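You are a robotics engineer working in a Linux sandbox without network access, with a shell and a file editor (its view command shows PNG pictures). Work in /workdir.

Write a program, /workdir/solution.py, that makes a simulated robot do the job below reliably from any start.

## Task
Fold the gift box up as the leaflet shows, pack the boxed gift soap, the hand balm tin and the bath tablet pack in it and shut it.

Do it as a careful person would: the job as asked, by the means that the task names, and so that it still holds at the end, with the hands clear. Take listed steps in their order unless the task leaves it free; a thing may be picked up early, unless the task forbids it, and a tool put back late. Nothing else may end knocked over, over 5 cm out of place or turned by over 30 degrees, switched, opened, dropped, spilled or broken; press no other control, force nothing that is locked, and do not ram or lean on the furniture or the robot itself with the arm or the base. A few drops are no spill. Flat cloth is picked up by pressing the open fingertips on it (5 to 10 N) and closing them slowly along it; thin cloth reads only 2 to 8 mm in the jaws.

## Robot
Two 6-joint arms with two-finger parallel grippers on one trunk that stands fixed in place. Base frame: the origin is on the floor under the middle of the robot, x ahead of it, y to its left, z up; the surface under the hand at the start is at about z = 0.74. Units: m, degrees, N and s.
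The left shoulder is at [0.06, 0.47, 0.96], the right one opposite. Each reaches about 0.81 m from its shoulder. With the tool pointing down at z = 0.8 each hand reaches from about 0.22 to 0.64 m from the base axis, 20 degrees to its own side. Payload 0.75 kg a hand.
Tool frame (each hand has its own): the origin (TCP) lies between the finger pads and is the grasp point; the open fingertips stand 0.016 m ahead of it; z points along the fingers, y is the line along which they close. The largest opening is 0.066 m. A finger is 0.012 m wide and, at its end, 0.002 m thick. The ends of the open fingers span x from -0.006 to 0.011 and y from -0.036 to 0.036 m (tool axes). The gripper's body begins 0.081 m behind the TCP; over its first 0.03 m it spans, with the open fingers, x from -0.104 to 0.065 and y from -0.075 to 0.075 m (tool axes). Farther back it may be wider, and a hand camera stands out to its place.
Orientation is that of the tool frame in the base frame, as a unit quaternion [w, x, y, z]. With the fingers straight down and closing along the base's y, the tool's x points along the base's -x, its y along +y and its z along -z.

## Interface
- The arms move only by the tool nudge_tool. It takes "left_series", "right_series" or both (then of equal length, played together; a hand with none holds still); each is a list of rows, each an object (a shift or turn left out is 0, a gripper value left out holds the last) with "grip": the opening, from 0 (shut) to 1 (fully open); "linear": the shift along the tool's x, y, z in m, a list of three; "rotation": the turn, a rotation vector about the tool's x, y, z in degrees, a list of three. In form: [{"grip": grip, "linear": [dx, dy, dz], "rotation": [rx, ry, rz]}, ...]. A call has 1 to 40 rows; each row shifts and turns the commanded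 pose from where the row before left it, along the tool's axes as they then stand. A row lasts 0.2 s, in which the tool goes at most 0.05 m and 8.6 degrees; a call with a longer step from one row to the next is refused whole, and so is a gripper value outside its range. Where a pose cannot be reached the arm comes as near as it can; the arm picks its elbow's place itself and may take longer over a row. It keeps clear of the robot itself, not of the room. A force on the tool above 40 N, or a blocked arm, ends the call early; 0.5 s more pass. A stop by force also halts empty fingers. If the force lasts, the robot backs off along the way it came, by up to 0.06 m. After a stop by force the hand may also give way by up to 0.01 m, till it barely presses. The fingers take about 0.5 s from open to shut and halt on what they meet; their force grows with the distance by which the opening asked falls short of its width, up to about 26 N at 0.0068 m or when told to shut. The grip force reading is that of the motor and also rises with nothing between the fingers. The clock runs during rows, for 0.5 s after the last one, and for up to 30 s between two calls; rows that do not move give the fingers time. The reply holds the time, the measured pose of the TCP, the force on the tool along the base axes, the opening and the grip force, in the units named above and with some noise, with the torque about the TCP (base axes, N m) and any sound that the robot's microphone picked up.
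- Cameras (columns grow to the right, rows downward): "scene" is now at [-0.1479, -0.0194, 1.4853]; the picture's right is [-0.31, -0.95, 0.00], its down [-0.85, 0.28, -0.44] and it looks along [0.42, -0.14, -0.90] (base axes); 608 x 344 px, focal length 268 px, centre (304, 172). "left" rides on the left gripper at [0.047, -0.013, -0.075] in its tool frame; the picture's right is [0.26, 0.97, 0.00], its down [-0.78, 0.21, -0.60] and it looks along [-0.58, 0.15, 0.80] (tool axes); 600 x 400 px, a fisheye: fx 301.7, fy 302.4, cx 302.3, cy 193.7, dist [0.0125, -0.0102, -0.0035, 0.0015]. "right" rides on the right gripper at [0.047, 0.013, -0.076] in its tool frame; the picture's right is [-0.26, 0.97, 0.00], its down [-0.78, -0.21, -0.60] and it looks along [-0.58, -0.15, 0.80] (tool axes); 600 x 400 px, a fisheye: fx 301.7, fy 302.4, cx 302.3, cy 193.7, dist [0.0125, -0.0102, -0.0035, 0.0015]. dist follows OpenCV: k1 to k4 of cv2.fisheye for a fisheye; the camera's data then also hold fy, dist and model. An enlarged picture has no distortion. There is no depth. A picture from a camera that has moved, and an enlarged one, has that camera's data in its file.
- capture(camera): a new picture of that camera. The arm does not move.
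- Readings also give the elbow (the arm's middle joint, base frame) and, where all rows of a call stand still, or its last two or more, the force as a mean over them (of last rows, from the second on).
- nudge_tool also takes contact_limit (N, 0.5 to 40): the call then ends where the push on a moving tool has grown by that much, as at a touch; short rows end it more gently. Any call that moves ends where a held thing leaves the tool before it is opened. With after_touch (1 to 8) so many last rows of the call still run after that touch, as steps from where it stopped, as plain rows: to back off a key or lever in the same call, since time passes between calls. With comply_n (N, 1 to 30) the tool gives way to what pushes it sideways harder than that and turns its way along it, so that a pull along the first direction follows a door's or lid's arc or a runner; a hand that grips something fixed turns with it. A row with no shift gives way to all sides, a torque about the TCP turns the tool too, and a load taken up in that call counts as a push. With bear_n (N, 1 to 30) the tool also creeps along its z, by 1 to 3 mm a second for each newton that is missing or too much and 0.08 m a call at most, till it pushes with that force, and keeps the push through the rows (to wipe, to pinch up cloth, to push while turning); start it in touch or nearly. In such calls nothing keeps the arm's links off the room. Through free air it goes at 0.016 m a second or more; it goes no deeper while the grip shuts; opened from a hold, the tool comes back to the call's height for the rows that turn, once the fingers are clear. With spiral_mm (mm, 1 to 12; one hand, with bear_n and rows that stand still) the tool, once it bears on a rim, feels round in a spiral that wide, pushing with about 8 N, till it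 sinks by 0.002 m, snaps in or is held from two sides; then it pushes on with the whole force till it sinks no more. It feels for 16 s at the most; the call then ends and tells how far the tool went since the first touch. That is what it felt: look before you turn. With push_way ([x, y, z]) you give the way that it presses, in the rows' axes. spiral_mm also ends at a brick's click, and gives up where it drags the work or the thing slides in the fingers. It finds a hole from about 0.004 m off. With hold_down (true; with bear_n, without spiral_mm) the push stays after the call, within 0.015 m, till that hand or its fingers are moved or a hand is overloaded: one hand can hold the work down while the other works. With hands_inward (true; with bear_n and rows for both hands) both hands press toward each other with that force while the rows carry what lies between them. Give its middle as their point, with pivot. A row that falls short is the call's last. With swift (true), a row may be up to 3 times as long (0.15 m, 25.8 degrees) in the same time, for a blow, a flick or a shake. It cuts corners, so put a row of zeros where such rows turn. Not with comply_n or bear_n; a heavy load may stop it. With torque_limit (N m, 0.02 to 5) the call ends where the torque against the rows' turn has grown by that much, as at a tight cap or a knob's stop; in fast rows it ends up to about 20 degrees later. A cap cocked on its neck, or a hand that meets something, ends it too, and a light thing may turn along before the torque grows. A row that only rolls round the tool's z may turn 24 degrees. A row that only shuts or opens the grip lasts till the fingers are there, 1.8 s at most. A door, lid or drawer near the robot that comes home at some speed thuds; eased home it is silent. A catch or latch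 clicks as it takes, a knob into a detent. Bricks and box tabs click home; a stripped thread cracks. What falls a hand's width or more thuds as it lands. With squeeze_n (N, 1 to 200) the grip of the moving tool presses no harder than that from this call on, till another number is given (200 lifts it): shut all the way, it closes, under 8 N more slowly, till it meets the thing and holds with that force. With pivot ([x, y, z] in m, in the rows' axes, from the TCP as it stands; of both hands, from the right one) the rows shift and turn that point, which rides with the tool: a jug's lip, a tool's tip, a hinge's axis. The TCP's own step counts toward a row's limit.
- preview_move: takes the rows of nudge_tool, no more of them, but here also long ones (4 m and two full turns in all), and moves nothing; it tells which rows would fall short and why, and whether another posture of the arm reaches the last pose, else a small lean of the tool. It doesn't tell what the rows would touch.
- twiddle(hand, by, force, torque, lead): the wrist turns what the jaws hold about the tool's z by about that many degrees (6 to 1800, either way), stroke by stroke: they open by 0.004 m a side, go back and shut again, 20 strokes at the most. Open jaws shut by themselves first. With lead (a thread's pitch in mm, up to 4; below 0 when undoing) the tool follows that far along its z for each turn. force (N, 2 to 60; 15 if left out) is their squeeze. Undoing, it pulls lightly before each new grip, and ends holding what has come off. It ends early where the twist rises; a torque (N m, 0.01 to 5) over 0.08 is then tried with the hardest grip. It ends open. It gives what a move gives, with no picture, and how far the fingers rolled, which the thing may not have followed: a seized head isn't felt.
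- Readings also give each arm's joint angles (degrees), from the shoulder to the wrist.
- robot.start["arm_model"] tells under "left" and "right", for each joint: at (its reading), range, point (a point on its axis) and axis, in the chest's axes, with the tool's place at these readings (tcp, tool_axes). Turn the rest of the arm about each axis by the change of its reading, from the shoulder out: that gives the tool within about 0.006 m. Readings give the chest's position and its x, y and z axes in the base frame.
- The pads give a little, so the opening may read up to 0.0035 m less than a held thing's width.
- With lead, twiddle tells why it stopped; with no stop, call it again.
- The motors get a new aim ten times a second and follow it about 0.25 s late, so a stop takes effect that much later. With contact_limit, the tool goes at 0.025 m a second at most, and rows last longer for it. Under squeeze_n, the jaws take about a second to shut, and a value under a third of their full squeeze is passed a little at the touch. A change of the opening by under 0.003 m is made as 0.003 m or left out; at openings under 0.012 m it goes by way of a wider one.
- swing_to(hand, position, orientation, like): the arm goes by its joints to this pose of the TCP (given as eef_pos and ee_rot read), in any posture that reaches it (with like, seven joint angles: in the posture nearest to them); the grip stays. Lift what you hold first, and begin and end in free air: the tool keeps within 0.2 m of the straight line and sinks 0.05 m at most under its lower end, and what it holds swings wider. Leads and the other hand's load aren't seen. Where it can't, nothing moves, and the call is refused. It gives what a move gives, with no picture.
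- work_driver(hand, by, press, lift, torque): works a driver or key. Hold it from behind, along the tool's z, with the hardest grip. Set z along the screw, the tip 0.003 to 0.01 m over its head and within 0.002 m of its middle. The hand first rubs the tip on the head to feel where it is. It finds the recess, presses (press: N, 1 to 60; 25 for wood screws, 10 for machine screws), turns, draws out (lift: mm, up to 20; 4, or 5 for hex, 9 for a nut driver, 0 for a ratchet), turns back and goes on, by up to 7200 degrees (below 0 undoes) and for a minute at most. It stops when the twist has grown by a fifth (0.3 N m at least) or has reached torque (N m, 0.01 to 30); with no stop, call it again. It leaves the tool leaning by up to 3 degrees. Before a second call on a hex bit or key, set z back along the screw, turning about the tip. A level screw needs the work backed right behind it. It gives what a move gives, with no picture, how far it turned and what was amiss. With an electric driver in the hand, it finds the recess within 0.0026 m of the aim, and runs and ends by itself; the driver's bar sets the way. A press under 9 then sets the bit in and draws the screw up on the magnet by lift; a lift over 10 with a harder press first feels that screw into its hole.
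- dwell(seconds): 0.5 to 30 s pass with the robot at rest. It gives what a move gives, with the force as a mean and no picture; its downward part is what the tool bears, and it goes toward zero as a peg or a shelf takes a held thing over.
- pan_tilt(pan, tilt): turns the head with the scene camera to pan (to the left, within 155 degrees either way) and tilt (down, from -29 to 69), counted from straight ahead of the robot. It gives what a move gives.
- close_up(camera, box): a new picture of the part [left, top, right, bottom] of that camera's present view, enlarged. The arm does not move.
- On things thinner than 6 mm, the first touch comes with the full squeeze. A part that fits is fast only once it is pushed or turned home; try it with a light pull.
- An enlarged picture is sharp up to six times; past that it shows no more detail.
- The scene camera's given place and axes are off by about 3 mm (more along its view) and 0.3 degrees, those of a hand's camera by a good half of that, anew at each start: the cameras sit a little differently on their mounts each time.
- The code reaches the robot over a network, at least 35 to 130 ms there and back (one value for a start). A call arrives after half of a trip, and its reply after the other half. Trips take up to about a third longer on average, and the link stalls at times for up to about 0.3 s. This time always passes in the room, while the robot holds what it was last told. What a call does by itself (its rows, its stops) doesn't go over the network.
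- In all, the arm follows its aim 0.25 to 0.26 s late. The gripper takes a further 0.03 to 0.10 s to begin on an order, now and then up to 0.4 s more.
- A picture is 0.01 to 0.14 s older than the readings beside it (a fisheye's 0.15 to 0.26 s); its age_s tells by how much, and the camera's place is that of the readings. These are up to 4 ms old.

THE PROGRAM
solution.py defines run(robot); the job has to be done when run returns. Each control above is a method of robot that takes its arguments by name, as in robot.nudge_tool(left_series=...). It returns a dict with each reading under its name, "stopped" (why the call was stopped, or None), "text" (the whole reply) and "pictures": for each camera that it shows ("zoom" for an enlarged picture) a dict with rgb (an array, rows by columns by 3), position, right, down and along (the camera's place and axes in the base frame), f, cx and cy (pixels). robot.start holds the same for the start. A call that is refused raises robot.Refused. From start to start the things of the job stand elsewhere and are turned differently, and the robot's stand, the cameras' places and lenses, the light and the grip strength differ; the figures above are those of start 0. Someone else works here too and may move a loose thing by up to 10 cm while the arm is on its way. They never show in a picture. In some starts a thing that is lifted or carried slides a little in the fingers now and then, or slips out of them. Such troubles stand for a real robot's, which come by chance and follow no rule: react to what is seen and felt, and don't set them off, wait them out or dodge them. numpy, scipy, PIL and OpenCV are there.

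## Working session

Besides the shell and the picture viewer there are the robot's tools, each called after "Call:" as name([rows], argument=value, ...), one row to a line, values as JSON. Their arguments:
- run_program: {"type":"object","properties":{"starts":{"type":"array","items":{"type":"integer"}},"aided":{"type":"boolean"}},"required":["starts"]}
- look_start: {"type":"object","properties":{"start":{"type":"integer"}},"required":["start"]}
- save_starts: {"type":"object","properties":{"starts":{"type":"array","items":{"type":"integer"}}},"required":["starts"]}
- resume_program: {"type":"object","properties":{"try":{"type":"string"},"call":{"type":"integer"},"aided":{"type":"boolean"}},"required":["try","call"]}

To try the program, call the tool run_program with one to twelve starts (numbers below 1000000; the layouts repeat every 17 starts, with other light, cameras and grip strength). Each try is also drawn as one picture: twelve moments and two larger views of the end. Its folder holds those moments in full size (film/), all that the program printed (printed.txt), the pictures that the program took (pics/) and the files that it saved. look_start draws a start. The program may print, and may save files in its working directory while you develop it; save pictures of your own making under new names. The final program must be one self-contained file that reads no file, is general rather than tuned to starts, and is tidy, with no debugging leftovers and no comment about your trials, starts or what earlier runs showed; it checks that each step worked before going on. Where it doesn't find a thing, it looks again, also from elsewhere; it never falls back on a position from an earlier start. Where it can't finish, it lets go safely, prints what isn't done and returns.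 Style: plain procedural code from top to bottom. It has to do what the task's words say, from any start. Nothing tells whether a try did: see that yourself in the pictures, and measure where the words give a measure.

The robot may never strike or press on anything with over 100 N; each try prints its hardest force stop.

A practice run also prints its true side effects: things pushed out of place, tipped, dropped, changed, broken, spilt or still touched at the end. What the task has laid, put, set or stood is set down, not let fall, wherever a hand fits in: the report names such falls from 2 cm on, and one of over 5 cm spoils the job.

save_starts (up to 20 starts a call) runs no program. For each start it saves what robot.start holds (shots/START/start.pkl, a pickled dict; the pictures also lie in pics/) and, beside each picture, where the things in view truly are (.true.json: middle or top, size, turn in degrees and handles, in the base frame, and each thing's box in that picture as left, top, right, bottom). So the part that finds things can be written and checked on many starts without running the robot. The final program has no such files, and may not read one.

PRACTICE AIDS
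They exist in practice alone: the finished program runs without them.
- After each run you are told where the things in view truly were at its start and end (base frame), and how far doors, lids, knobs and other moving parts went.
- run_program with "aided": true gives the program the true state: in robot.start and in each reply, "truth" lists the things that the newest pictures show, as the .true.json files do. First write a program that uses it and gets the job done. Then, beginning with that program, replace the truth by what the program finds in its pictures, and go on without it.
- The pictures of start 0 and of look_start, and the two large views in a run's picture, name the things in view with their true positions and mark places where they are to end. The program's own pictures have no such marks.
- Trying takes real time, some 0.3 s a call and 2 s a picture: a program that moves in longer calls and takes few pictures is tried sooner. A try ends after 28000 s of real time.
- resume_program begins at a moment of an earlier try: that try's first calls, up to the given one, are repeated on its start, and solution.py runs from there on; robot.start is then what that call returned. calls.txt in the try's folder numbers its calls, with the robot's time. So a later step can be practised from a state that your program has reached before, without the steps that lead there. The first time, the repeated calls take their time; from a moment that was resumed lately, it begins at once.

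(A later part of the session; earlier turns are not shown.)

View /workdir/tmp/sheet.png

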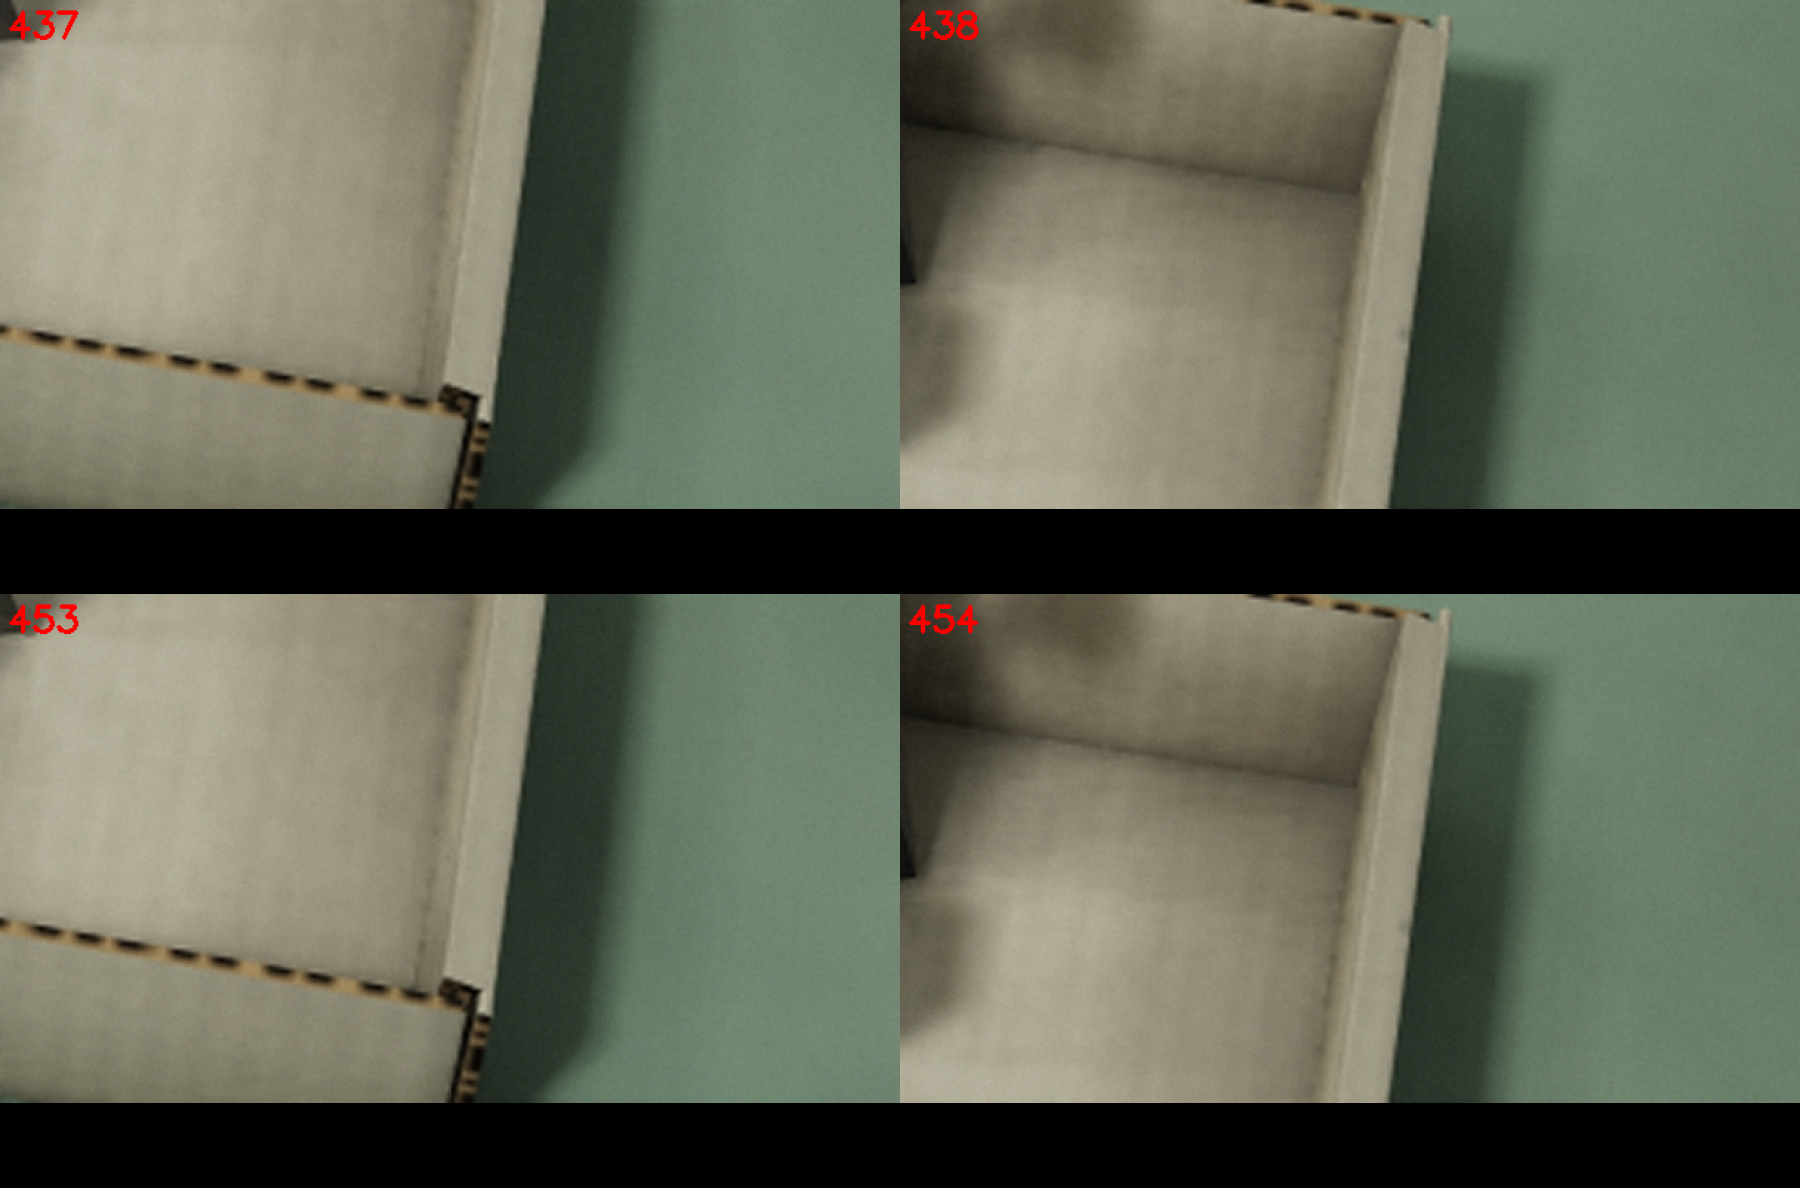

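```bash
cd /workdir && ./final && md5sum solution.py old/final_a.py && wc -l dev/*.py && cat dev/steps.py
```

```text
unused: [] twice: []
undefined: {'trouble'}
1971 lines; long: []
44190cdfb4f701826e2b95422901b683  solution.py
44190cdfb4f701826e2b95422901b683  old/final_a.py
    37 dev/aided.py
    30 dev/base0.py
    68 dev/dbg.py
   126 dev/dry.py
     4 dev/ed.py
   544 dev/folds.py
   179 dev/hands.py
     6 dev/head.py
   108 dev/kin.py
    11 dev/kin0.py
    10 dev/leaf.py
    12 dev/lib.py
    98 dev/model.py
   175 dev/motion.py
     6 dev/pics.py
    12 dev/rep.py
    98 dev/room.py
    48 dev/setup.py
    13 dev/sheet.py
    19 dev/show.py
   245 dev/steps.py
    21 dev/tcrimp.py
     8 dev/tdraw.py
    10 dev/tgift.py
   134 dev/things.py
   186 dev/track.py
    45 dev/tseq.py
    23 dev/ttrack.py
   190 dev/vision.py
    17 dev/x_full.py
    12 dev/x_p.py
     7 dev/x_t.py
  2502 total


# ---------------------------------------------------------------- the job, step by step
ROLLED = {'front': 90, 'top': 85, 'inner': 95, 'left': 90, 'right': 90, 'left front ear': 90, 'right front ear': 90}
SPRUNG = {'front': 50, 'top': 55, 'inner': 62}
BACKED = {'back': 90, 'left back ear': 90, 'right back ear': 90}
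SHUT = dict(BACKED, lid=90, flap=88)
AJAR = ({'back': 45, 'lid': 29}, {'back': 50, 'lid': 47, 'flap': 65})


def until(done, most, failure):
    """Count the attempts at something till it is done."""
    for attempt in range(most):
        if done():
            return
        yield attempt
    if not done():
        raise Trouble(failure)


def work_zone():
    """Points that the flat blank sweeps on its way to where it is folded."""
    return np.vstack([box_outline(dict(BOX, x=x, y=y, yaw=yaw)) for end in ((0.33, 0.03, 0), (0.41, 0.03, 0))
                      for x, y, yaw in np.linspace(box_place(), end, 8)])


def shift_gift(robot, gift, zone):
    plan = gift['misses'] < 3 and plan_shifting(gift, zone)
    if not plan:
        return drag_gift(robot, gift, np.array([0.38, -0.25, TABLE]))
    hand, grasp, spot, height = plan
    say('shift %s %s %s %s %d' % (gift['name'], hand, grasp, np.round(spot * 1000), height))
    carry_gift(robot, hand, gift, grasp, height, lambda: (spot + TABLE * EZ, gift['yaw']))


def clear_table(robot):
    """Move the gifts out of the blank's way."""
    def in_the_way():
        return [gift for gift in loose_gifts() if gift_distance(gift, work_zone()).min() < 28]

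    for _ in until(lambda: not in_the_way(), 12, 'the gifts could not be moved aside'):
        shift_gift(robot, min(in_the_way(), key=lambda gift: gift['place'][1]), work_zone())
        observe(robot)
        find_gifts(robot)


def fold_sides(robot):
    for name in SIDES.values():
        edge = EDGES[name]
        poses = riding('left', catching(edge, 8, 0), catching(edge, 8, 90), catching(edge, 0, 0, tilt=34),
                       catching(edge, 0, 0, tilt=34, twist=0), carrying(edge, 70), carrying(edge, 158))
        for attempt in until(lambda: BOX[name] > 82, 5, 'the %s side does not stand' % name):
            prepare(robot, name, poses)
            bend_side(robot, 'left', name, 1.5 * attempt)
            observe(robot, {name: 93, name + ' front ear': -35, name + ' back ear': -35})


def fold_ears(robot):
    for s, e in ((-1, -1), (1, -1), (1, 1), (-1, 1)):
        spot, hand = ('back ear', 'left') if e > 0 else ('front ear', 'right')
        name = SIDES[s] + ' ' + spot
        poses = riding(hand, *(forking(s, e, a, 24) for a in (-38, 0, 50, 100, 150)),
                       forking(s, e, -38, 48, 0, 100, 25))
        if e > 0:
            poses += riding(hand, squaring(s, 108, 42), squaring(s, 108, 100))
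        for attempt in until(lambda: BOX[name] > 79, 4, 'the %s does not stay in' % name):
            prepare(robot, spot, poses)
            bend_ear(robot, hand, s, e, BOX[name], 150 + 5 * attempt, 5 + 3 * attempt)
            observe(robot, {name: 86, SIDES[s]: 90})
            if e > 0:
                square_side(robot, hand, s)
                observe(robot, {SIDES[s]: 90})


def front_stays(robot):
    """Look whether the front wall stands by itself, which it does only with its inner wall rolled."""
    observe(robot, ROLLED, SPRUNG)
    if BOX['front'] > 78:
        BOX.update(ROLLED)
    return BOX['front'] > 78


def fold_front(robot):
    edge = EDGES['front']
    poses = riding('right', catching(edge, 8, 0), catching(edge, 0, 0, tilt=34), carrying(edge, 96),
                   astride(-182, 80, 25, 50), rolling(75), rolling(0), rolling(-80), astride(-83.5, 5, 0, 0),
                   astride(-92, 100, 0, 34), on_front(-30, -71, 56, 0, 20), on_front(-30, -71, 100, 0, 20))
    prepare(robot, 'front', poses)
    for attempt in until(lambda: BOX['front'] > 25, 4, 'the front wall does not come up'):
        raise_front(robot, 'right', attempt)
        observe(robot, {'front': 43})
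    for _ in until(lambda: len(CLICKS) >= 2 and BOX['inner'] > 80, 6, 'the tabs have not clicked home'):
        if BOX['inner'] < 30:
            roll_inner(robot, 'right')
        else:
            roll_again(robot, 'right')
        BOX.update(ROLLED)
        seat_tabs(robot, 'right')
        if front_stays(robot):
            press_tabs(robot, 'right')
            front_stays(robot)


def fold_back(robot):
    edge = EDGES['back']
    poses = riding('left', catching(edge, 8, 0), catching(edge, 0, 0, tilt=34), scooping(9, 48, 22, 66),
                   *(scooping(a, 90 - a, 30, 0) for a in (28, 60, 96)))
    for attempt in until(lambda: lid_slope() > 24, 4, 'the back wall does not come up'):
        prepare(robot, 'lid', poses)
        raise_back(robot, 'left', attempt)
        BOX['lid'] = -1.5
        observe(robot, {'back': 37})


def fold_wings(robot):
    for s, side in SIDES.items():
        name, crimps = side + ' wing', 0
        for _ in until(lambda: BOX[name] > 91 - 2 * crimps, 6, 'the %s does not stay in' % name):
            fold_back(robot)
            if BOX[name] < 55:
                prepare(robot, 'lid', riding('left', on_wing(s, 0, 40, 55),
                                             *(on_wing(s, a, 0) for a in (0, 45, 90, 128))))
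                bend_wing(robot, 'left', s)
                observe(robot, {'back': BOX['back'], name: 73})
            else:
                prepare(robot, 'lid', riding('left', *(crimping(s, a, 14, 55, 22, 40) for a in (73, 90)),
                                             *(crimping(s, a) for a in (73, 120, 170))))
                crimp_wing(robot, 'left', s, min(164 + 2 * s + 4 * crimps, 176), 5 + 2 * crimps)
                observe(robot, {'back': BOX['back'], name: 95})
                crimps += 1


def fold_flap(robot):
    for _ in until(lambda: BOX['flap'] > 58, 4, 'the flap does not stay bent'):
        prepare(robot, 'lid', riding('left', on_flap(lid_slope(), 0, 40, 45), on_flap(lid_slope(), 0, 0),
                                     on_flap(25, 70, 0), on_flap(15, 135, 0)))
        bend_flap(robot, 'left')
        observe(robot, {'back': BOX['back'] - 8, 'flap': 77})


def closing_poses():
    slope = lid_slope()
    return (riding('left', behind_lid(slope, 12, out=205), *(behind_lid(a) for a in (slope, 60, 90, 120, 150)),
                   behind_lid(152, 0, 0, 75, 40), behind_box(15, 115), behind_box(0))
            + riding('right', on_front(0, -77, 58, 50, 50), on_front(0, -150, 100, 50, 50), tucking(152, 77, back=50),
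                     tucking(159, 113), on_lid(-55, 56, 5), on_lid(-55, 100, 5)))


def well_packed(gift):
    """Whether a gift lies in the box, clear of where the wings and the flap go."""
    run = np.arange(-76, 77, 4)
    lining = [at(x, y, 0) for x in (-76, 76) for y in run] + [at(x, y, 0) for x in run for y in (-60, 76)]
    return gift['packed'] and gift_distance(gift, np.array(lining)).min() > 0


def pack_gift(robot, gift):
    def seat():
        observe(robot)
        return at(*GIFT_SEATS[gift['name']][:2], CARD), BOX['yaw'] - grasp[0]

    slipped = False
    for _ in until(lambda: well_packed(gift) and not slipped, 10, 'the %s is not in its place' % gift['name']):
        room, grasp = plan_packing(gift)
        say('pack %s %.0f %s' % (gift['name'], room, grasp))
        if room > 0 and gift['misses'] < 3:
            slipped = carry_gift(robot, 'right', gift, grasp, 92, seat)
        elif not gift['packed']:
            shift_gift(robot, gift, box_outline(BOX))
        else:
            slipped = False
            drag_gift(robot, gift, seat()[0])
        observe(robot)
        find_gifts(robot)


def place_for_packing(robot):
    poses = closing_poses()
    for x, y, lean in GIFT_SEATS.values():
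        poses += riding('right', *(gripping(at(x, y, 0), BOX['yaw'], (0, 5 - lean, 0), z, 0) for z in (15, 92)))
    release(robot)
    make_room(robot, poses)


def pack_gifts(robot):
    place_for_packing(robot)
    press_tabs(robot, 'right')
    observe(robot)
    find_gifts(robot)
    for name in list(GIFT_SIZES) * 2:
        pack_gift(robot, GIFTS[name])


def shut_lid(robot):
    presses = 0
    for attempt in until(lambda: lid_slope() > 177 - presses / 2, 5, 'the lid does not shut'):
        if lid_slope() > 130:
            arrive(robot, 'right', on_lid(-55, 74, 5), over_box())
            press_lid(robot)
            leave(robot, 'right')
            presses += 1
        else:
            if attempt:
                fold_wings(robot)
                fold_flap(robot)
            place_for_packing(robot)
            push_lid_over(robot)
            observe(robot, dict(BACKED, lid=59, flap=BOX['flap']))
            tuck_flap(robot)
        observe(robot, SHUT, *AJAR)


def look_again(robot):
    """Find the box and the gifts as an interrupted move has left them."""
    if not loose_gifts():
        return observe(robot, SHUT, *AJAR)
    if BOX['front'] > 25 and len(CLICKS) < 2:
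        front_stays(robot)
    observe(robot, {name: BOX[name] for name in free_folds(BOX) if name != 'lid'})
    find_gifts(robot)


STEPS = (('finding the things', survey), ('clearing the table', clear_table), ('folding the sides', fold_sides),
         ('folding the ears', fold_ears), ('folding the front wall', fold_front), ('raising the back wall', fold_back),
         ('bending the wings', fold_wings), ('bending the flap', fold_flap), ('packing the gifts', pack_gifts),
         ('shutting the lid', shut_lid))


def run(robot):
    note(robot.start)
    for hand in HANDS:
        take_stock(hand)
    for number, (what, step) in enumerate(STEPS):
        for attempt in range(3):
            try:
                if attempt and ROOM:
                    look_again(robot)
                step(robot)
                break
            except (Trouble, robot.Refused) as trouble:
                print('Trouble with %s: %s' % (what, trouble))
                let_go(robot)
        else:
            print('Not done: ' + ', '.join(what for what, _ in STEPS[number:]))
            return
    print('The gift box is folded, packed and shut.')
```

```bash
cd /workdir && cat dev/folds.py
```

```text
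# ---------------------------------------------------------------- coming, holding and sliding
HELD = {'spot': None}


def over_box():
    """The height over the table at which the fingertips pass the box."""
    return max(box_outline(BOX)[:, 2].max() - TABLE + 0.04, 0.1)


def arrive(robot, hand, target, clear=0.1):
    """Swing to this height over a pose and come down to it."""
    over = (np.r_[target[0][:2], max(TABLE + clear, target[0][2])], target[1], target[2])
    swing(robot, hand, *over[:2])
    move(robot, hand, over, over, target, step=0.04)


def lift(robot, hand, clear, carrying=False):
    tip, axes = goal(hand)[:2]
    move(robot, hand, (tip, axes), (np.r_[tip[:2], max(tip[2], TABLE + clear)], axes), carrying=carrying)


def leave(robot, hand, clear=0.1):
    lift(robot, hand, clear)
    swing(robot, hand, *PARK[hand])


def release(robot):
    if HELD['spot']:
        leave(robot, HOLDS[HELD['spot']][0])
    HELD['spot'] = None


def let_go(robot):
    """Open the hands, draw them back and park them; the one that holds the box down goes last."""
    for hand in sorted(HANDS, key=lambda hand: bool(HELD['spot']) and HOLDS[HELD['spot']][0] == hand):
        tip, axes = where(hand)
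        if np.linalg.norm(tip - PARK[hand][0]) < 0.03:
            continue
        grip, out = min(1.0, 1000 * LAST[hand + '_opening'] / OPENING + 0.2), tip - 0.045 * axes[:, 2]
        top = max(out[2], TABLE + over_box())
        for way in ([(tip, axes, grip)] * 3, [(out, axes)], [(np.r_[out[:2], top], axes)]):
            with suppress(Trouble, robot.Refused):
                move(robot, hand, *way, step=0.015, squeeze_n=200)
        with suppress(Trouble, robot.Refused):
            swing(robot, hand, *PARK[hand])
    HELD['spot'] = None


def press(robot, spot, force):
    """Press the card to the table with both fingertips; returns whether they have met the spot."""
    hand = HOLDS[spot][0]
    arrive(robot, hand, holding(spot, 12))
    move(robot, hand, holding(spot), holding(spot, force=force), step=0.006)
    observe(robot)
    return np.linalg.norm((where(hand)[0] - holding(spot)[0])[:2]) < 0.012


def carried_to(hand, place, share=1.0):
    """The hand's fingertips and axes when it has gone so far along with the box to this place."""
    tip, axes = goal(hand)[:2]
    x, y, yaw = box_place() + share * (place - box_place())
    spin = rz(yaw - BOX['yaw'])
    return np.array([x, y, TABLE]) + spin @ (tip - at(0, 0, 0)), spin @ axes


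def slide(robot, hands, place):
    """Slide the unfinished box to this place under these hands."""
    if all([press(robot, SLIDING[hand], 12) for hand in hands]):
        count = 1 + int(max(np.linalg.norm(carried_to(hand, place)[0] - goal(hand)[0]) for hand in hands) / 0.01)
        ways = {hand: unit(carried_to(hand, place)[0] - goal(hand)[0]) for hand in hands}
        play(robot, **{hand: [pose(*carried_to(hand, place, max(k, 0) / count), None, min(2 * k + 6, 6) * way - 12 * EZ)
                              for k in range(-2, count + 1)] for hand, way in ways.items()})
        for hand, way in ways.items():
            insist(robot, hand, way, 14, 0.003)
        say('slid', *hands)
        BOX.update(zip(('x', 'y', 'yaw'), place))
    play(robot, **{hand: route(hand, [(where(hand)[0], goal(hand)[1], None, -8 * EZ)]) for hand in hands})
    for hand in hands:
        leave(robot, hand)


def tow(robot, place):
    """Take the finished front wall in the right hand and move the box to this place."""
    arrive(robot, 'right', towing(70, 40))
    observe(robot)
    move(robot, 'right', towing(70, 40), towing(30, 40))
    move(robot, 'right', *[towing(30, 0)] * 6, squeeze_n=12)
    move(robot, 'right', carried_to('right', place), step=0.015)
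    settle(robot, 'right', 0.002)
    BOX.update(zip(('x', 'y', 'yaw'), place))
    say('towed', 'right')
    move(robot, 'right', *[towing(30, 40)] * 3, squeeze_n=200)
    leave(robot, 'right')


def relocate(robot, poses):
    """Bring the box to a place with more room for these riding poses."""
    pressing = {hand: riding(hand, holding(spot), holding(spot, 95)) for hand, spot in SLIDING.items()}
    both = pressing['left'] + pressing['right']
    release(robot)
    find_gifts(robot)
    if BOX['inner'] > 80:
        tow(robot, best_place(poses + riding('right', towing(30, 40), towing(100, 40)))[1])
    elif BOX['front'] > 25:
        slide(robot, ['left'], best_place(poses + pressing['left'], [BOX['yaw']])[1])
    elif box_leeway(box_place(), both) > 0:
        slide(robot, HANDS, best_place(poses + both)[1])
    else:
        hand = max(HANDS, key=lambda hand: box_leeway(box_place(), pressing[hand]))
        slide(robot, [hand], best_place(both, [BOX['yaw']])[1])
    observe(robot)


def make_room(robot, poses):
    """Move the box till there is room for these riding poses, or as much as is to be had."""
    for moves in range(6):
        now = box_leeway(box_place(), poses)
        if now >= 12 - moves or now >= best_place(poses)[0] - 4 - moves:
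            say('plan %.0f' % now)
            return
        say('plan %.0f -> %.0f at %s' % (now, best_place(poses)[0], np.round(best_place(poses)[1] * [1000, 1000, 1])))
        relocate(robot, poses)
    raise Trouble('the box could not be brought to a place with room')


def prepare(robot, spot, poses):
    """Have the box held at this spot, in a place with room for these riding poses."""
    for _ in range(3):
        make_room(robot, poses + riding(HOLDS[spot][0], holding(spot), holding(spot, 95)))
        if HELD['spot'] != spot:
            release(robot)
            HELD['spot'] = spot
            if not press(robot, spot, 20):
                release(robot)
        if HELD['spot']:
            return
    raise Trouble('the box could not be held')


def together(robot, hand, path, force=NO_PUSH):
    """Follow a path while the other hand, which holds the card, takes up this sideways force as well."""
    tip, axes, grip, push = goal(OTHER[hand])
    braced = route(OTHER[hand], [(tip, axes, grip, rz(BOX['yaw']) @ force + EZ * push[2])])
    play(robot, **{hand: path, OTHER[hand]: braced})


# ---------------------------------------------------------------- folding one panel
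def catch(robot, hand, edge, harder=0):
    """Catch a flat panel's edge with one corner of a fingertip, lift it a little by friction and roll the other
    corner under it."""
    nip = edge['nip'] + harder
    arrive(robot, hand, catching(edge, 8, 12), 0.1 + 0.002 * max(lid_slope(), 0))
    move(robot, hand, catching(edge, 8, -1), catching(edge, 8, -1, -2 * EZ), step=0.005)
    table = in_box(where(hand)[0])[2] - in_box(catching(edge, 8, 0)[0])[2]
    push = -nip * edge['out'] - EZ
    together(robot, hand, route(hand, [catching(edge, 0, table - 1), catching(edge, 0, table - 1, push)], 0.003),
             0.4 * nip * edge['out'])
    say('nipped %.1f' % table, hand)
    move(robot, hand, *(catching(edge, -0.5, table, push, *how) for how in ((12, 14), (34, 14), (34, 0))), step=0.003)
    say('rolled', hand)


def bend_side(robot, hand, name, harder, angle=158):
    """Bend a side far over and hold it there, so that it springs back to upright."""
    edge, start = EDGES[name], max(20, BOX[name] - 15)
    if BOX[name] < 35:
        catch(robot, hand, edge, harder)
    else:
        arrive(robot, hand, carrying(edge, start))
    way = [carrying(edge, a, max(0, 8 - a / 9) * (start == 20), 3, 6 + a / 45)
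           for a in np.arange(start, angle - 19, 10)]
    together(robot, hand, route(hand, way, 0.01))
    move(robot, hand, carrying(edge, angle, 0, 9), step=0.008)
    for _ in range(3):
        wait(robot, 3)
        insist(robot, hand, rz(BOX['yaw']) @ (cos_sin(angle)[0] * EZ - cos_sin(angle)[1] * edge['out']), 16)
    say('bent', hand)
    move(robot, hand, *(carrying(edge, a) for a in np.arange(angle - 15, 64, -15)), step=0.015)
    leave(robot, hand)


def bend_ear(robot, hand, s, e, start, angle, seconds):
    """Take an ear between the loosely open jaws and swing it inward about its hinge."""
    arrive(robot, hand, forking(s, e, start, 48, back=25))
    move(robot, hand, forking(s, e, start, 24),
         *(forking(s, e, a, np.interp(a, [-30, -5], [24, 13]), 0.7) for a in np.linspace(start, angle, 30)[1:]))
    say('ear bent', hand)
    wait(robot, seconds)
    move(robot, hand, *(forking(s, e, a, 18) for a in np.arange(angle - 10, 90, -5)), forking(s, e, 85, 36, back=18))
    leave(robot, hand)


def square_side(robot, hand, s):
    """Push a side upright, till its ears stand on the floor."""
    arrive(robot, hand, squaring(s, 108, 42))
    move(robot, hand, squaring(s, 87, 42, 2), step=0.008)
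    say('square', hand)
    move(robot, hand, squaring(s, 106, 42))
    leave(robot, hand)


def raise_front(robot, hand, harder):
    edge = EDGES['front']
    catch(robot, hand, edge, harder)
    way = [carrying(edge, a, max(0, 4 - a / 12), 1.5, 6 + a / 8) for a in np.arange(12, 97, 6)]
    together(robot, hand, route(hand, way, 0.012))
    say('wall up', hand)
    move(robot, hand, *(carrying(edge, a, depth=18) for a in (90, 75, 60, 45)))
    leave(robot, hand, 0.13)


def roll_inner(robot, hand):
    """Push the leaning front wall upright and roll the inner wall over the ears."""
    end_y = min(-81.6 - 113.4 * cos_sin(BOX['front'])[0], -150)
    end_z = min(113.4 * cos_sin(BOX['front'])[1], 80)
    arrive(robot, hand, astride(end_y - 20, end_z, 25, 50), 0.14)
    move(robot, hand, astride(end_y - 8, end_z - 22, 25, 50), astride(-140, 58, 25, 50))
    move(robot, hand, astride(-115, 78, 25, 50), astride(-85, 88, 25, 50, 2 * EY), step=0.012)
    say('pushed', hand)
    move(robot, hand, *(rolling(a) for a in np.arange(75, -81, -7.75)), step=0.008)
    say('rolled', hand)


def roll_again(robot, hand):
    """The same for a wall that is rolled already and has sprung open."""
    arrive(robot, hand, astride(-140, 32, 35, OPENING, finger=-EY), 0.13)
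    move(robot, hand, astride(-84, 36, 35, OPENING, finger=-EY), step=0.012)
    say('pushed', hand)
    move(robot, hand, *(rolling(a) for a in np.arange(-10, -81, -7.75)), step=0.008)
    say('rolled', hand)


def seat_tabs(robot, hand):
    """Squeeze the inner wall against the front wall, then stroke it down so that its tabs find their slots."""
    def low(opening, force=0.0):
        return astride(-83.5, 9, 0, opening, -force * EZ, finger=-EY)

    move(robot, hand, astride(-84, 20, 0, 30, finger=-EY), low(32), step=0.005)
    for _ in range(5):
        move(robot, hand, *(low(opening) for opening in (24, 24, 16, 16, 12, 12, 8, 8, 0, 0, 0)))
        say('squeezed', hand)
        if LAST[hand + '_opening'] < 0.0105:
            move(robot, hand, low(0, 20), squeeze_n=7)
            wait(robot, 1.5)
            say('drawn', hand)
            move(robot, hand, low(0, 3))
            break
    move(robot, hand, *[astride(-92, 9, 0, 34, -3 * EZ, finger=-EY)] * 3, squeeze_n=200)
    say('opened', hand)
    leave(robot, hand)


def press_tabs(robot, hand):
    """Press on the inner wall's top, harder and harder, till both tabs have clicked."""
    arrive(robot, hand, on_front(-30, -71, 80, 0, 20))
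    if not HELD['spot']:
        observe(robot)
    move(robot, hand, on_front(-30, -71, 80, 0, 20), on_front(-30, -71, 66, 0, 20))
    settle(robot, hand)
    move(robot, hand, on_front(-30, -71, 56, 0, 20, 5), step=0.004)
    for force in (16, 20, 24, 28, 32):
        move(robot, hand, *[on_front(-30, -71, 56, 0, 20, force)] * 4)
        say('pressed %d' % force, hand)
        if len(CLICKS) >= 2:
            break
    leave(robot, hand)


def raise_back(robot, hand, harder):
    """Lift the lid's end, pinch it and swing it up till the back wall stands against the ears."""
    catch(robot, hand, EDGES['back'], harder)
    way = [carrying(EDGES['back'], 3, 4, 1, 6), scooping(6, 30, 8, 66, -3), scooping(9, 48, 22, 66, -1),
           scooping(24, 60, 30, 40)]
    together(robot, hand, route(hand, way, 0.012))
    move(robot, hand, scooping(28, 62, 30, 20), scooping(28, 62, 30, 8), *[scooping(28, 62, 30, 0)] * 3)
    say('pinched', hand)
    move(robot, hand, *(scooping(a, 90 - a, 30, 0, 4) for a in np.arange(32, 97, 4)))
    say('back up', hand)
    wait(robot, 4)
    move(robot, hand, *(scooping(a, 90 - a, 30, 0) for a in np.arange(90, 54, -5)))
    move(robot, hand, scooping(52, 38, 30, 30), scooping(50, 38, 30, 30), scooping(50, 38, -15, 30))
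    leave(robot, hand, 0.25)


def bend_wing(robot, hand, s, angle=128):
    """Pinch a wing of the sloping lid and turn it inward about its hinge."""
    start = BOX[SIDES[s] + ' wing']
    arrive(robot, hand, on_wing(s, start, 40, 55), over_box())
    move(robot, hand, on_wing(s, start, 40), *[on_wing(s, start, 0)] * 3)
    move(robot, hand, *(on_wing(s, a, 0) for a in np.linspace(start, angle, 21)[1:]))
    say('wing bent', hand)
    wait(robot, 4)
    rest = 0.6 * angle
    move(robot, hand, *(on_wing(s, a, 0) for a in np.arange(angle - 7, rest, -7)))
    move(robot, hand, on_wing(s, rest, 24), on_wing(s, rest, 24), on_wing(s, rest, 24, 55))
    leave(robot, hand, over_box())


def crimp_wing(robot, hand, s, angle, seconds):
    """Take the corner between the lid and a half-bent wing in the jaws and squeeze the wing over."""
    start = min(BOX[SIDES[s] + ' wing'], 90)
    arrive(robot, hand, crimping(s, start, 14, 55, 22, 40), over_box())
    move(robot, hand, crimping(s, start, 14, 8, 16), crimping(s, start, 8), step=0.015)
    say('cornered', hand)
    move(robot, hand, *(crimping(s, a) for a in np.linspace(start, angle, 12)), crimping(s, angle))
    say('crimped', hand)
    wait(robot, seconds)
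    move(robot, hand, *(crimping(s, a, 2) for a in np.linspace(angle, 95, 8)[1:]), crimping(s, 90, 14, 8, 16),
         crimping(s, 90, 14, 55, 22, 40))
    leave(robot, hand, over_box())


def bend_flap(robot, hand, angle=135, low=15):
    """Pinch the lid's flap and turn it over, lowering the lid to make room for the wrist."""
    slope, start, rest = lid_slope(), BOX['flap'], 0.6 * angle
    arrive(robot, hand, on_flap(slope, start, 40, 45), 0.15)
    move(robot, hand, on_flap(slope, start, 40), *[on_flap(slope, start, 0)] * 3)
    move(robot, hand, *(on_flap(*both, 0) for both in np.linspace((slope, start), (low, angle), 21)[1:]))
    say('flap bent', hand)
    wait(robot, 4)
    move(robot, hand, *(on_flap(*both, 0) for both in np.linspace((low, angle), (slope, rest), 11)[1:]))
    move(robot, hand, on_flap(slope, rest, 24), on_flap(slope, rest, 24), on_flap(slope, rest, 24, 45))
    leave(robot, hand, 0.2)


def push_lid_over(robot):
    """With the right hand on the front wall, push the lid over till its wings are inside the sides."""
    arrive(robot, 'right', on_front(0, -77, 68, 50, 50))
    observe(robot)
    slope = lid_slope()
    move(robot, 'right', on_front(0, -77, 66, 50, 50), on_front(0, -77, 58, 50, 50, 10), step=0.004)
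    arrive(robot, 'left', behind_lid(slope, 12, out=205), 0.15)
    move(robot, 'left', behind_lid(slope, 12))
    move(robot, 'left', *(behind_lid(a, 0, 0.7) for a in np.linspace(slope, 140, 22)))
    say('pushed', 'left', 'right')
    move(robot, 'right', on_front(0, -77, 58, 50, 50), on_front(0, -150, 80, 50, 50))
    leave(robot, 'right')
    move(robot, 'left', behind_lid(150, 0, 1), behind_lid(152, 0, 1, 75, 40))


def press_lid(robot):
    """Press the lid down with the right hand for as long as it gives way."""
    for z, force in ((66, 2.5), (57, 3), (51, 4)):
        if where('right')[0][2] > goal('right')[0][2] + 0.009:
            break
        move(robot, 'right', on_lid(-55, z, 5, force), step=0.005)
        say('pressed', 'left', 'right')
    else:
        insist(robot, 'right', -EZ, 12, 0.002)
        say('home', 'right')
    wait(robot, 3)


def tuck_flap(robot):
    """Take the lid over from the left hand, which then backs the box, and steer the flap in behind the front wall."""
    slope, flap = lid_slope(), BOX['flap']
    arrive(robot, 'right', tucking(slope, flap, back=50), 0.15)
    move(robot, 'right', tucking(slope, flap, back=10), tucking(slope + 1, flap), step=0.01)
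    move(robot, 'left', behind_lid(slope, 15, 0, 75, 40), behind_box(15, 115), behind_box(15), behind_box(0))
    say('blocked', 'left', 'right')
    play(robot, right=route('right', [tucking(156, 90, 1.5), tucking(158, 105, 2.5), tucking(159, 113, 3)], 0.004),
         left=route('left', [behind_box(0, force=f) for f in (1, 2, 2.5)]))
    move(robot, 'right', tucking(163, 110, 3), tucking(167, 105, 2.5, down=26, weight=1.5),
         tucking(172, 98, 2, down=17, weight=2.5), step=0.004)
    say('entered', 'left', 'right')
    play(robot, right=route('right', [on_lid(-53, 74, 10, 2.5)], 0.006), left=route('left', [behind_box(0)]))
    press_lid(robot)
    move(robot, 'left', behind_box(15))
    leave(robot, 'left')
    leave(robot, 'right')


# ---------------------------------------------------------------- carrying the gifts
GIFT_SEATS = {'soap': (26, 22, 30), 'tin': (-42, 25, 20), 'tablets': (-22, -28, 30)}    # x, y and the most lean there


def gripping(place, yaw, grasp, height, opening):
    """The jaws across a gift that lies with its length along yaw, with the pads' middle at this height."""
    twist, lean, roll = grasp
    axes = rz(yaw + twist) @ posture(lean, 0, 0) @ rz(roll)
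    tip = np.r_[place[:2], TABLE + height / 1000] + axes @ [-np.mean(TIP_EDGE), 0, 7] / 1000
    return pose(tip, axes, opening / OPENING)


def grasps(gift, most_lean):
    """(turn against the gift's length, lean along it, roll), the more upright ones first."""
    twists = range(0, 360, 15) if gift['name'] == 'tin' else (0, 180)
    return [(twist, -lean, roll) for lean in range(0, most_lean + 1, 5) for twist in twists for roll in (0, 180)]


def grasp_leeway(hand, gift, grasp):
    """The least leeway of a hand that takes a gift, also between its open fingers and the other gifts or the box."""
    low, high = (gripping(gift['place'], gift['yaw'], grasp, z, OPENING) for z in (13, 92))
    half = GIFT_SIZES[gift['name']][1] / 2 + 9 - 4 * gift['packed']
    tips, knuckles = (low[0] + np.array([(x, (half + y) * side, z) for x in (-6, 15) for y in (0, thick)
                                         for side in (1, -1)]) @ low[1].T / 1000 for z, thick in ((0, 7), (-48, 19)))
    room = [gift_distance(other, tips).min() * 3 + 6 for other in GIFTS.values() if other is not gift]
    room.append(clearance(low[0] + FINGERS @ low[1].T) - 14)
    if BOX['inner'] > 80:
        beyond = np.array([np.max(np.abs(in_box(point)[:2]) - [86, 79]) for point in knuckles])
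        room.append(10 + (-beyond.max() if gift['packed'] else beyond.min()))
    return min([ROOMY, leeway(hand, *low), leeway(hand, *high)] + room)


def carry_leeway(hand, gift, grasp, place, yaw):
    start, end = (gripping(p, y, grasp, 92, 0) for p, y in ((gift['place'], gift['yaw']), (place, yaw)))
    path = [start] + line(start, end, 0.05, 20) + [gripping(place, yaw, grasp, 13, 0)]
    least = min(leeway(hand, *step) for step in path)
    if least > -50 and np.abs(np.diff([inverse(hand, *step[:2]) for step in path], axis=0)).max() > 60:
        return -100.0
    return min(least, ROOMY)


def plan_packing(gift):
    """(leeway, grasp) of the right hand's best way to put a gift in its seat."""
    *seat, most_lean = GIFT_SEATS[gift['name']]
    plans = []
    for grasp in grasps(gift, most_lean):
        least = grasp_leeway('right', gift, grasp)
        if least > 0:
            least = min(least, carry_leeway('right', gift, grasp, at(*seat, 0), BOX['yaw'] - grasp[0]))
        plans.append((least, grasp))
    return max(plans, key=lambda plan: plan[0] + 0.15 * plan[1][1])


def plan_shifting(gift, zone):
    """(hand, grasp, place, height) to take a gift out of this zone of points, or else nearer to the right hand;
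    None where no hand can grip it."""
    others = [other for other in loose_gifts() if other is not gift]
    outline, plans = box_outline(BOX), []
    spots = [np.array([x, y, 0]) for x in np.arange(0.29, 0.56, 0.02) for y in np.arange(-0.37, 0.06, 0.02)]
    for spot in spots:
        there = dict(gift, place=spot)
        if (room_at('table', spot) < 55 or gift_distance(there, outline).min() < 25
                or any(gift_distance(other, spot[None])[0] < 78 for other in others)):
            continue
        way = np.linspace(gift['place'], spot, 12)
        blocked = any(gift_distance(other, way[1:]).min() < 55 for other in others)
        blocked |= any(gift_distance(dict(gift, place=p), outline).min() < 5 for p in way[2:])
        far = max(0, np.linalg.norm((spot - shoulder('right'))[:2]) - 0.46)
        cost = (gift_distance(there, zone).min() < 40) + 3 * far + 0.1 * blocked + np.hypot(*(way[-1] - way[0])[:2])
        plans.append((cost, spot, 18 if not blocked else 45 if outline[:, 2].max() < TABLE + 0.02 else 92))
    plans.sort(key=lambda plan: plan[0])
    for least in (8, 0):
        for hand in ('right', 'left'):
            usable = sorted(((grasp_leeway(hand, gift, grasp), grasp) for grasp in grasps(gift, 35)),
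                            key=lambda pair: -pair[0] - 0.3 * pair[1][1])
            usable = [grasp for room, grasp in usable if room > least][:6]
            for _, spot, height in plans if usable else ():
                for grasp in usable:
                    if carry_leeway(hand, gift, grasp, spot, gift['yaw']) > least:
                        return hand, grasp, spot, height
    return None


def free_room(gift, place):
    """mm between a gift that lies at this place and all that is around it."""
    rim = place + np.c_[gift_rim(gift['name'])[0].reshape(-1, 2), np.zeros(48)] @ rz(gift['yaw']).T / 1000
    return min([clearance(rim) - 20, gift_distance(dict(gift, place=place), box_outline(BOX)).min()]
               + [gift_distance(other, rim).min() for other in GIFTS.values() if other is not gift])


def drag_gift(robot, gift, toward):
    """Press on the top of a gift that cannot be gripped where it lies, and draw it clear, if possible this way."""
    def worth(shift):
        room = [free_room(gift, place + shift * share) for share in np.linspace(0, 1, 7)]
        nearer = np.linalg.norm((toward - place)[:2]) - np.linalg.norm((toward - place - shift)[:2])
        return min(room[-1], 40) + 500 * nearer - 100 * (min(room) < min(room[0] - 2, 5))

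    def on_top(axes, shift, push=NO_PUSH):
        return pose(place + shift - axes[:, 0] * np.mean(TIP_EDGE) / 1000, axes, 0.4, push)

    def room(hand, axes):
        stations = [on_top(axes, way + EZ * up) for way in (0 * shift, shift) for up in (0, 0.08)]
        return min([ROOMY, clearance(stations[0][0] + FINGERS @ axes.T) - 14] + [leeway(hand, *s) for s in stations])

    place = gift['place']
    shift = max((rz(angle) @ EX * far for angle in range(0, 360, 15) for far in (0.02, 0.04, 0.06)), key=worth)
    hand, axes = max(((hand, gripping(place, gift['yaw'] + 90, grasp, 0, 0)[1]) for hand in HANDS
                      for grasp in grasps(gift, 35)), key=lambda plan: room(*plan) - 40 * plan[1][2, 2])
    say('drag %s %s %s %.0f' % (gift['name'], hand, np.round(shift * 1000), room(hand, axes)))
    arrive(robot, hand, on_top(axes, 0.015 * EZ))
    move(robot, hand, on_top(axes, 0.002 * EZ), on_top(axes, 0.002 * EZ, -6 * EZ),
         on_top(axes, shift + 0.002 * EZ, 3 * unit(shift) - 6 * EZ), step=0.006)
    say('dragged', hand)
    gift['misses'] = 0
    leave(robot, hand)


def take_gift(robot, hand, gift, grasp):
    """Look at a gift from close above and grip it; returns whether it is in the jaws."""
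    width = GIFT_SIZES[gift['name']][1]

    def at_height(z, opening=width + 18 - 8 * gift['packed']):
        return gripping(gift['place'], gift['yaw'], grasp, z + CARD * gift['packed'], opening)

    arrive(robot, hand, at_height(70, OPENING))
    if not sight_gift(robot, hand, gift) or grasp_leeway(hand, gift, grasp) < -6:
        return False
    move(robot, hand, at_height(70), at_height(42))
    settle(robot, hand)
    move(robot, hand, at_height(13), step=0.012)
    if where(hand)[0][2] > goal(hand)[0][2] + 0.008:
        return False
    move(robot, hand, *[at_height(13, 0)] * 6, squeeze_n=10)
    say('gripped', hand)
    if abs(1000 * LAST[hand + '_opening'] - width + 1) > 5:
        move(robot, hand, *[at_height(13)] * 3, squeeze_n=200)
        return False
    return True


def set_down(robot, hand, grasp, height, place, yaw):
    """Carry the gripped gift at this height over a place and lower it onto it."""
    move(robot, hand, gripping(place, yaw, grasp, height, 0), carrying=True)
    settle(robot, hand, carrying=True)
    move(robot, hand, gripping(place, yaw, grasp, 1000 * (place[2] - TABLE) + 12, 0), step=0.012, carrying=True)


def carry_gift(robot, hand, gift, grasp, height, target):
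    """Move a gift at this height and set it down where target() then says, as (place of its foot, yaw), or else back
    where it was; returns whether it has slipped out of the jaws."""
    def in_the_jaws():
        return 1000 * LAST[hand + '_opening'] > width - 10

    width, slipped = GIFT_SIZES[gift['name']][1], False
    gift['misses'] += 1
    if take_gift(robot, hand, gift, grasp):
        gift['misses'] = 0
        for aim in (target, lambda: (gift['place'] - EZ * GIFT_SIZES[gift['name']][2] / 1000, gift['yaw'])):
            with suppress(Trouble):
                lift(robot, hand, (height - 7) / 1000, carrying=True)
                set_down(robot, hand, grasp, height, *aim())
                break
            wait(robot, 1)
            if not in_the_jaws():
                break
        say('down', hand)
        slipped = not in_the_jaws()
        move(robot, hand, *[(*goal(hand)[:2], (width + 6) / OPENING)] * 3, squeeze_n=200)
    leave(robot, hand)
    return slipped
```

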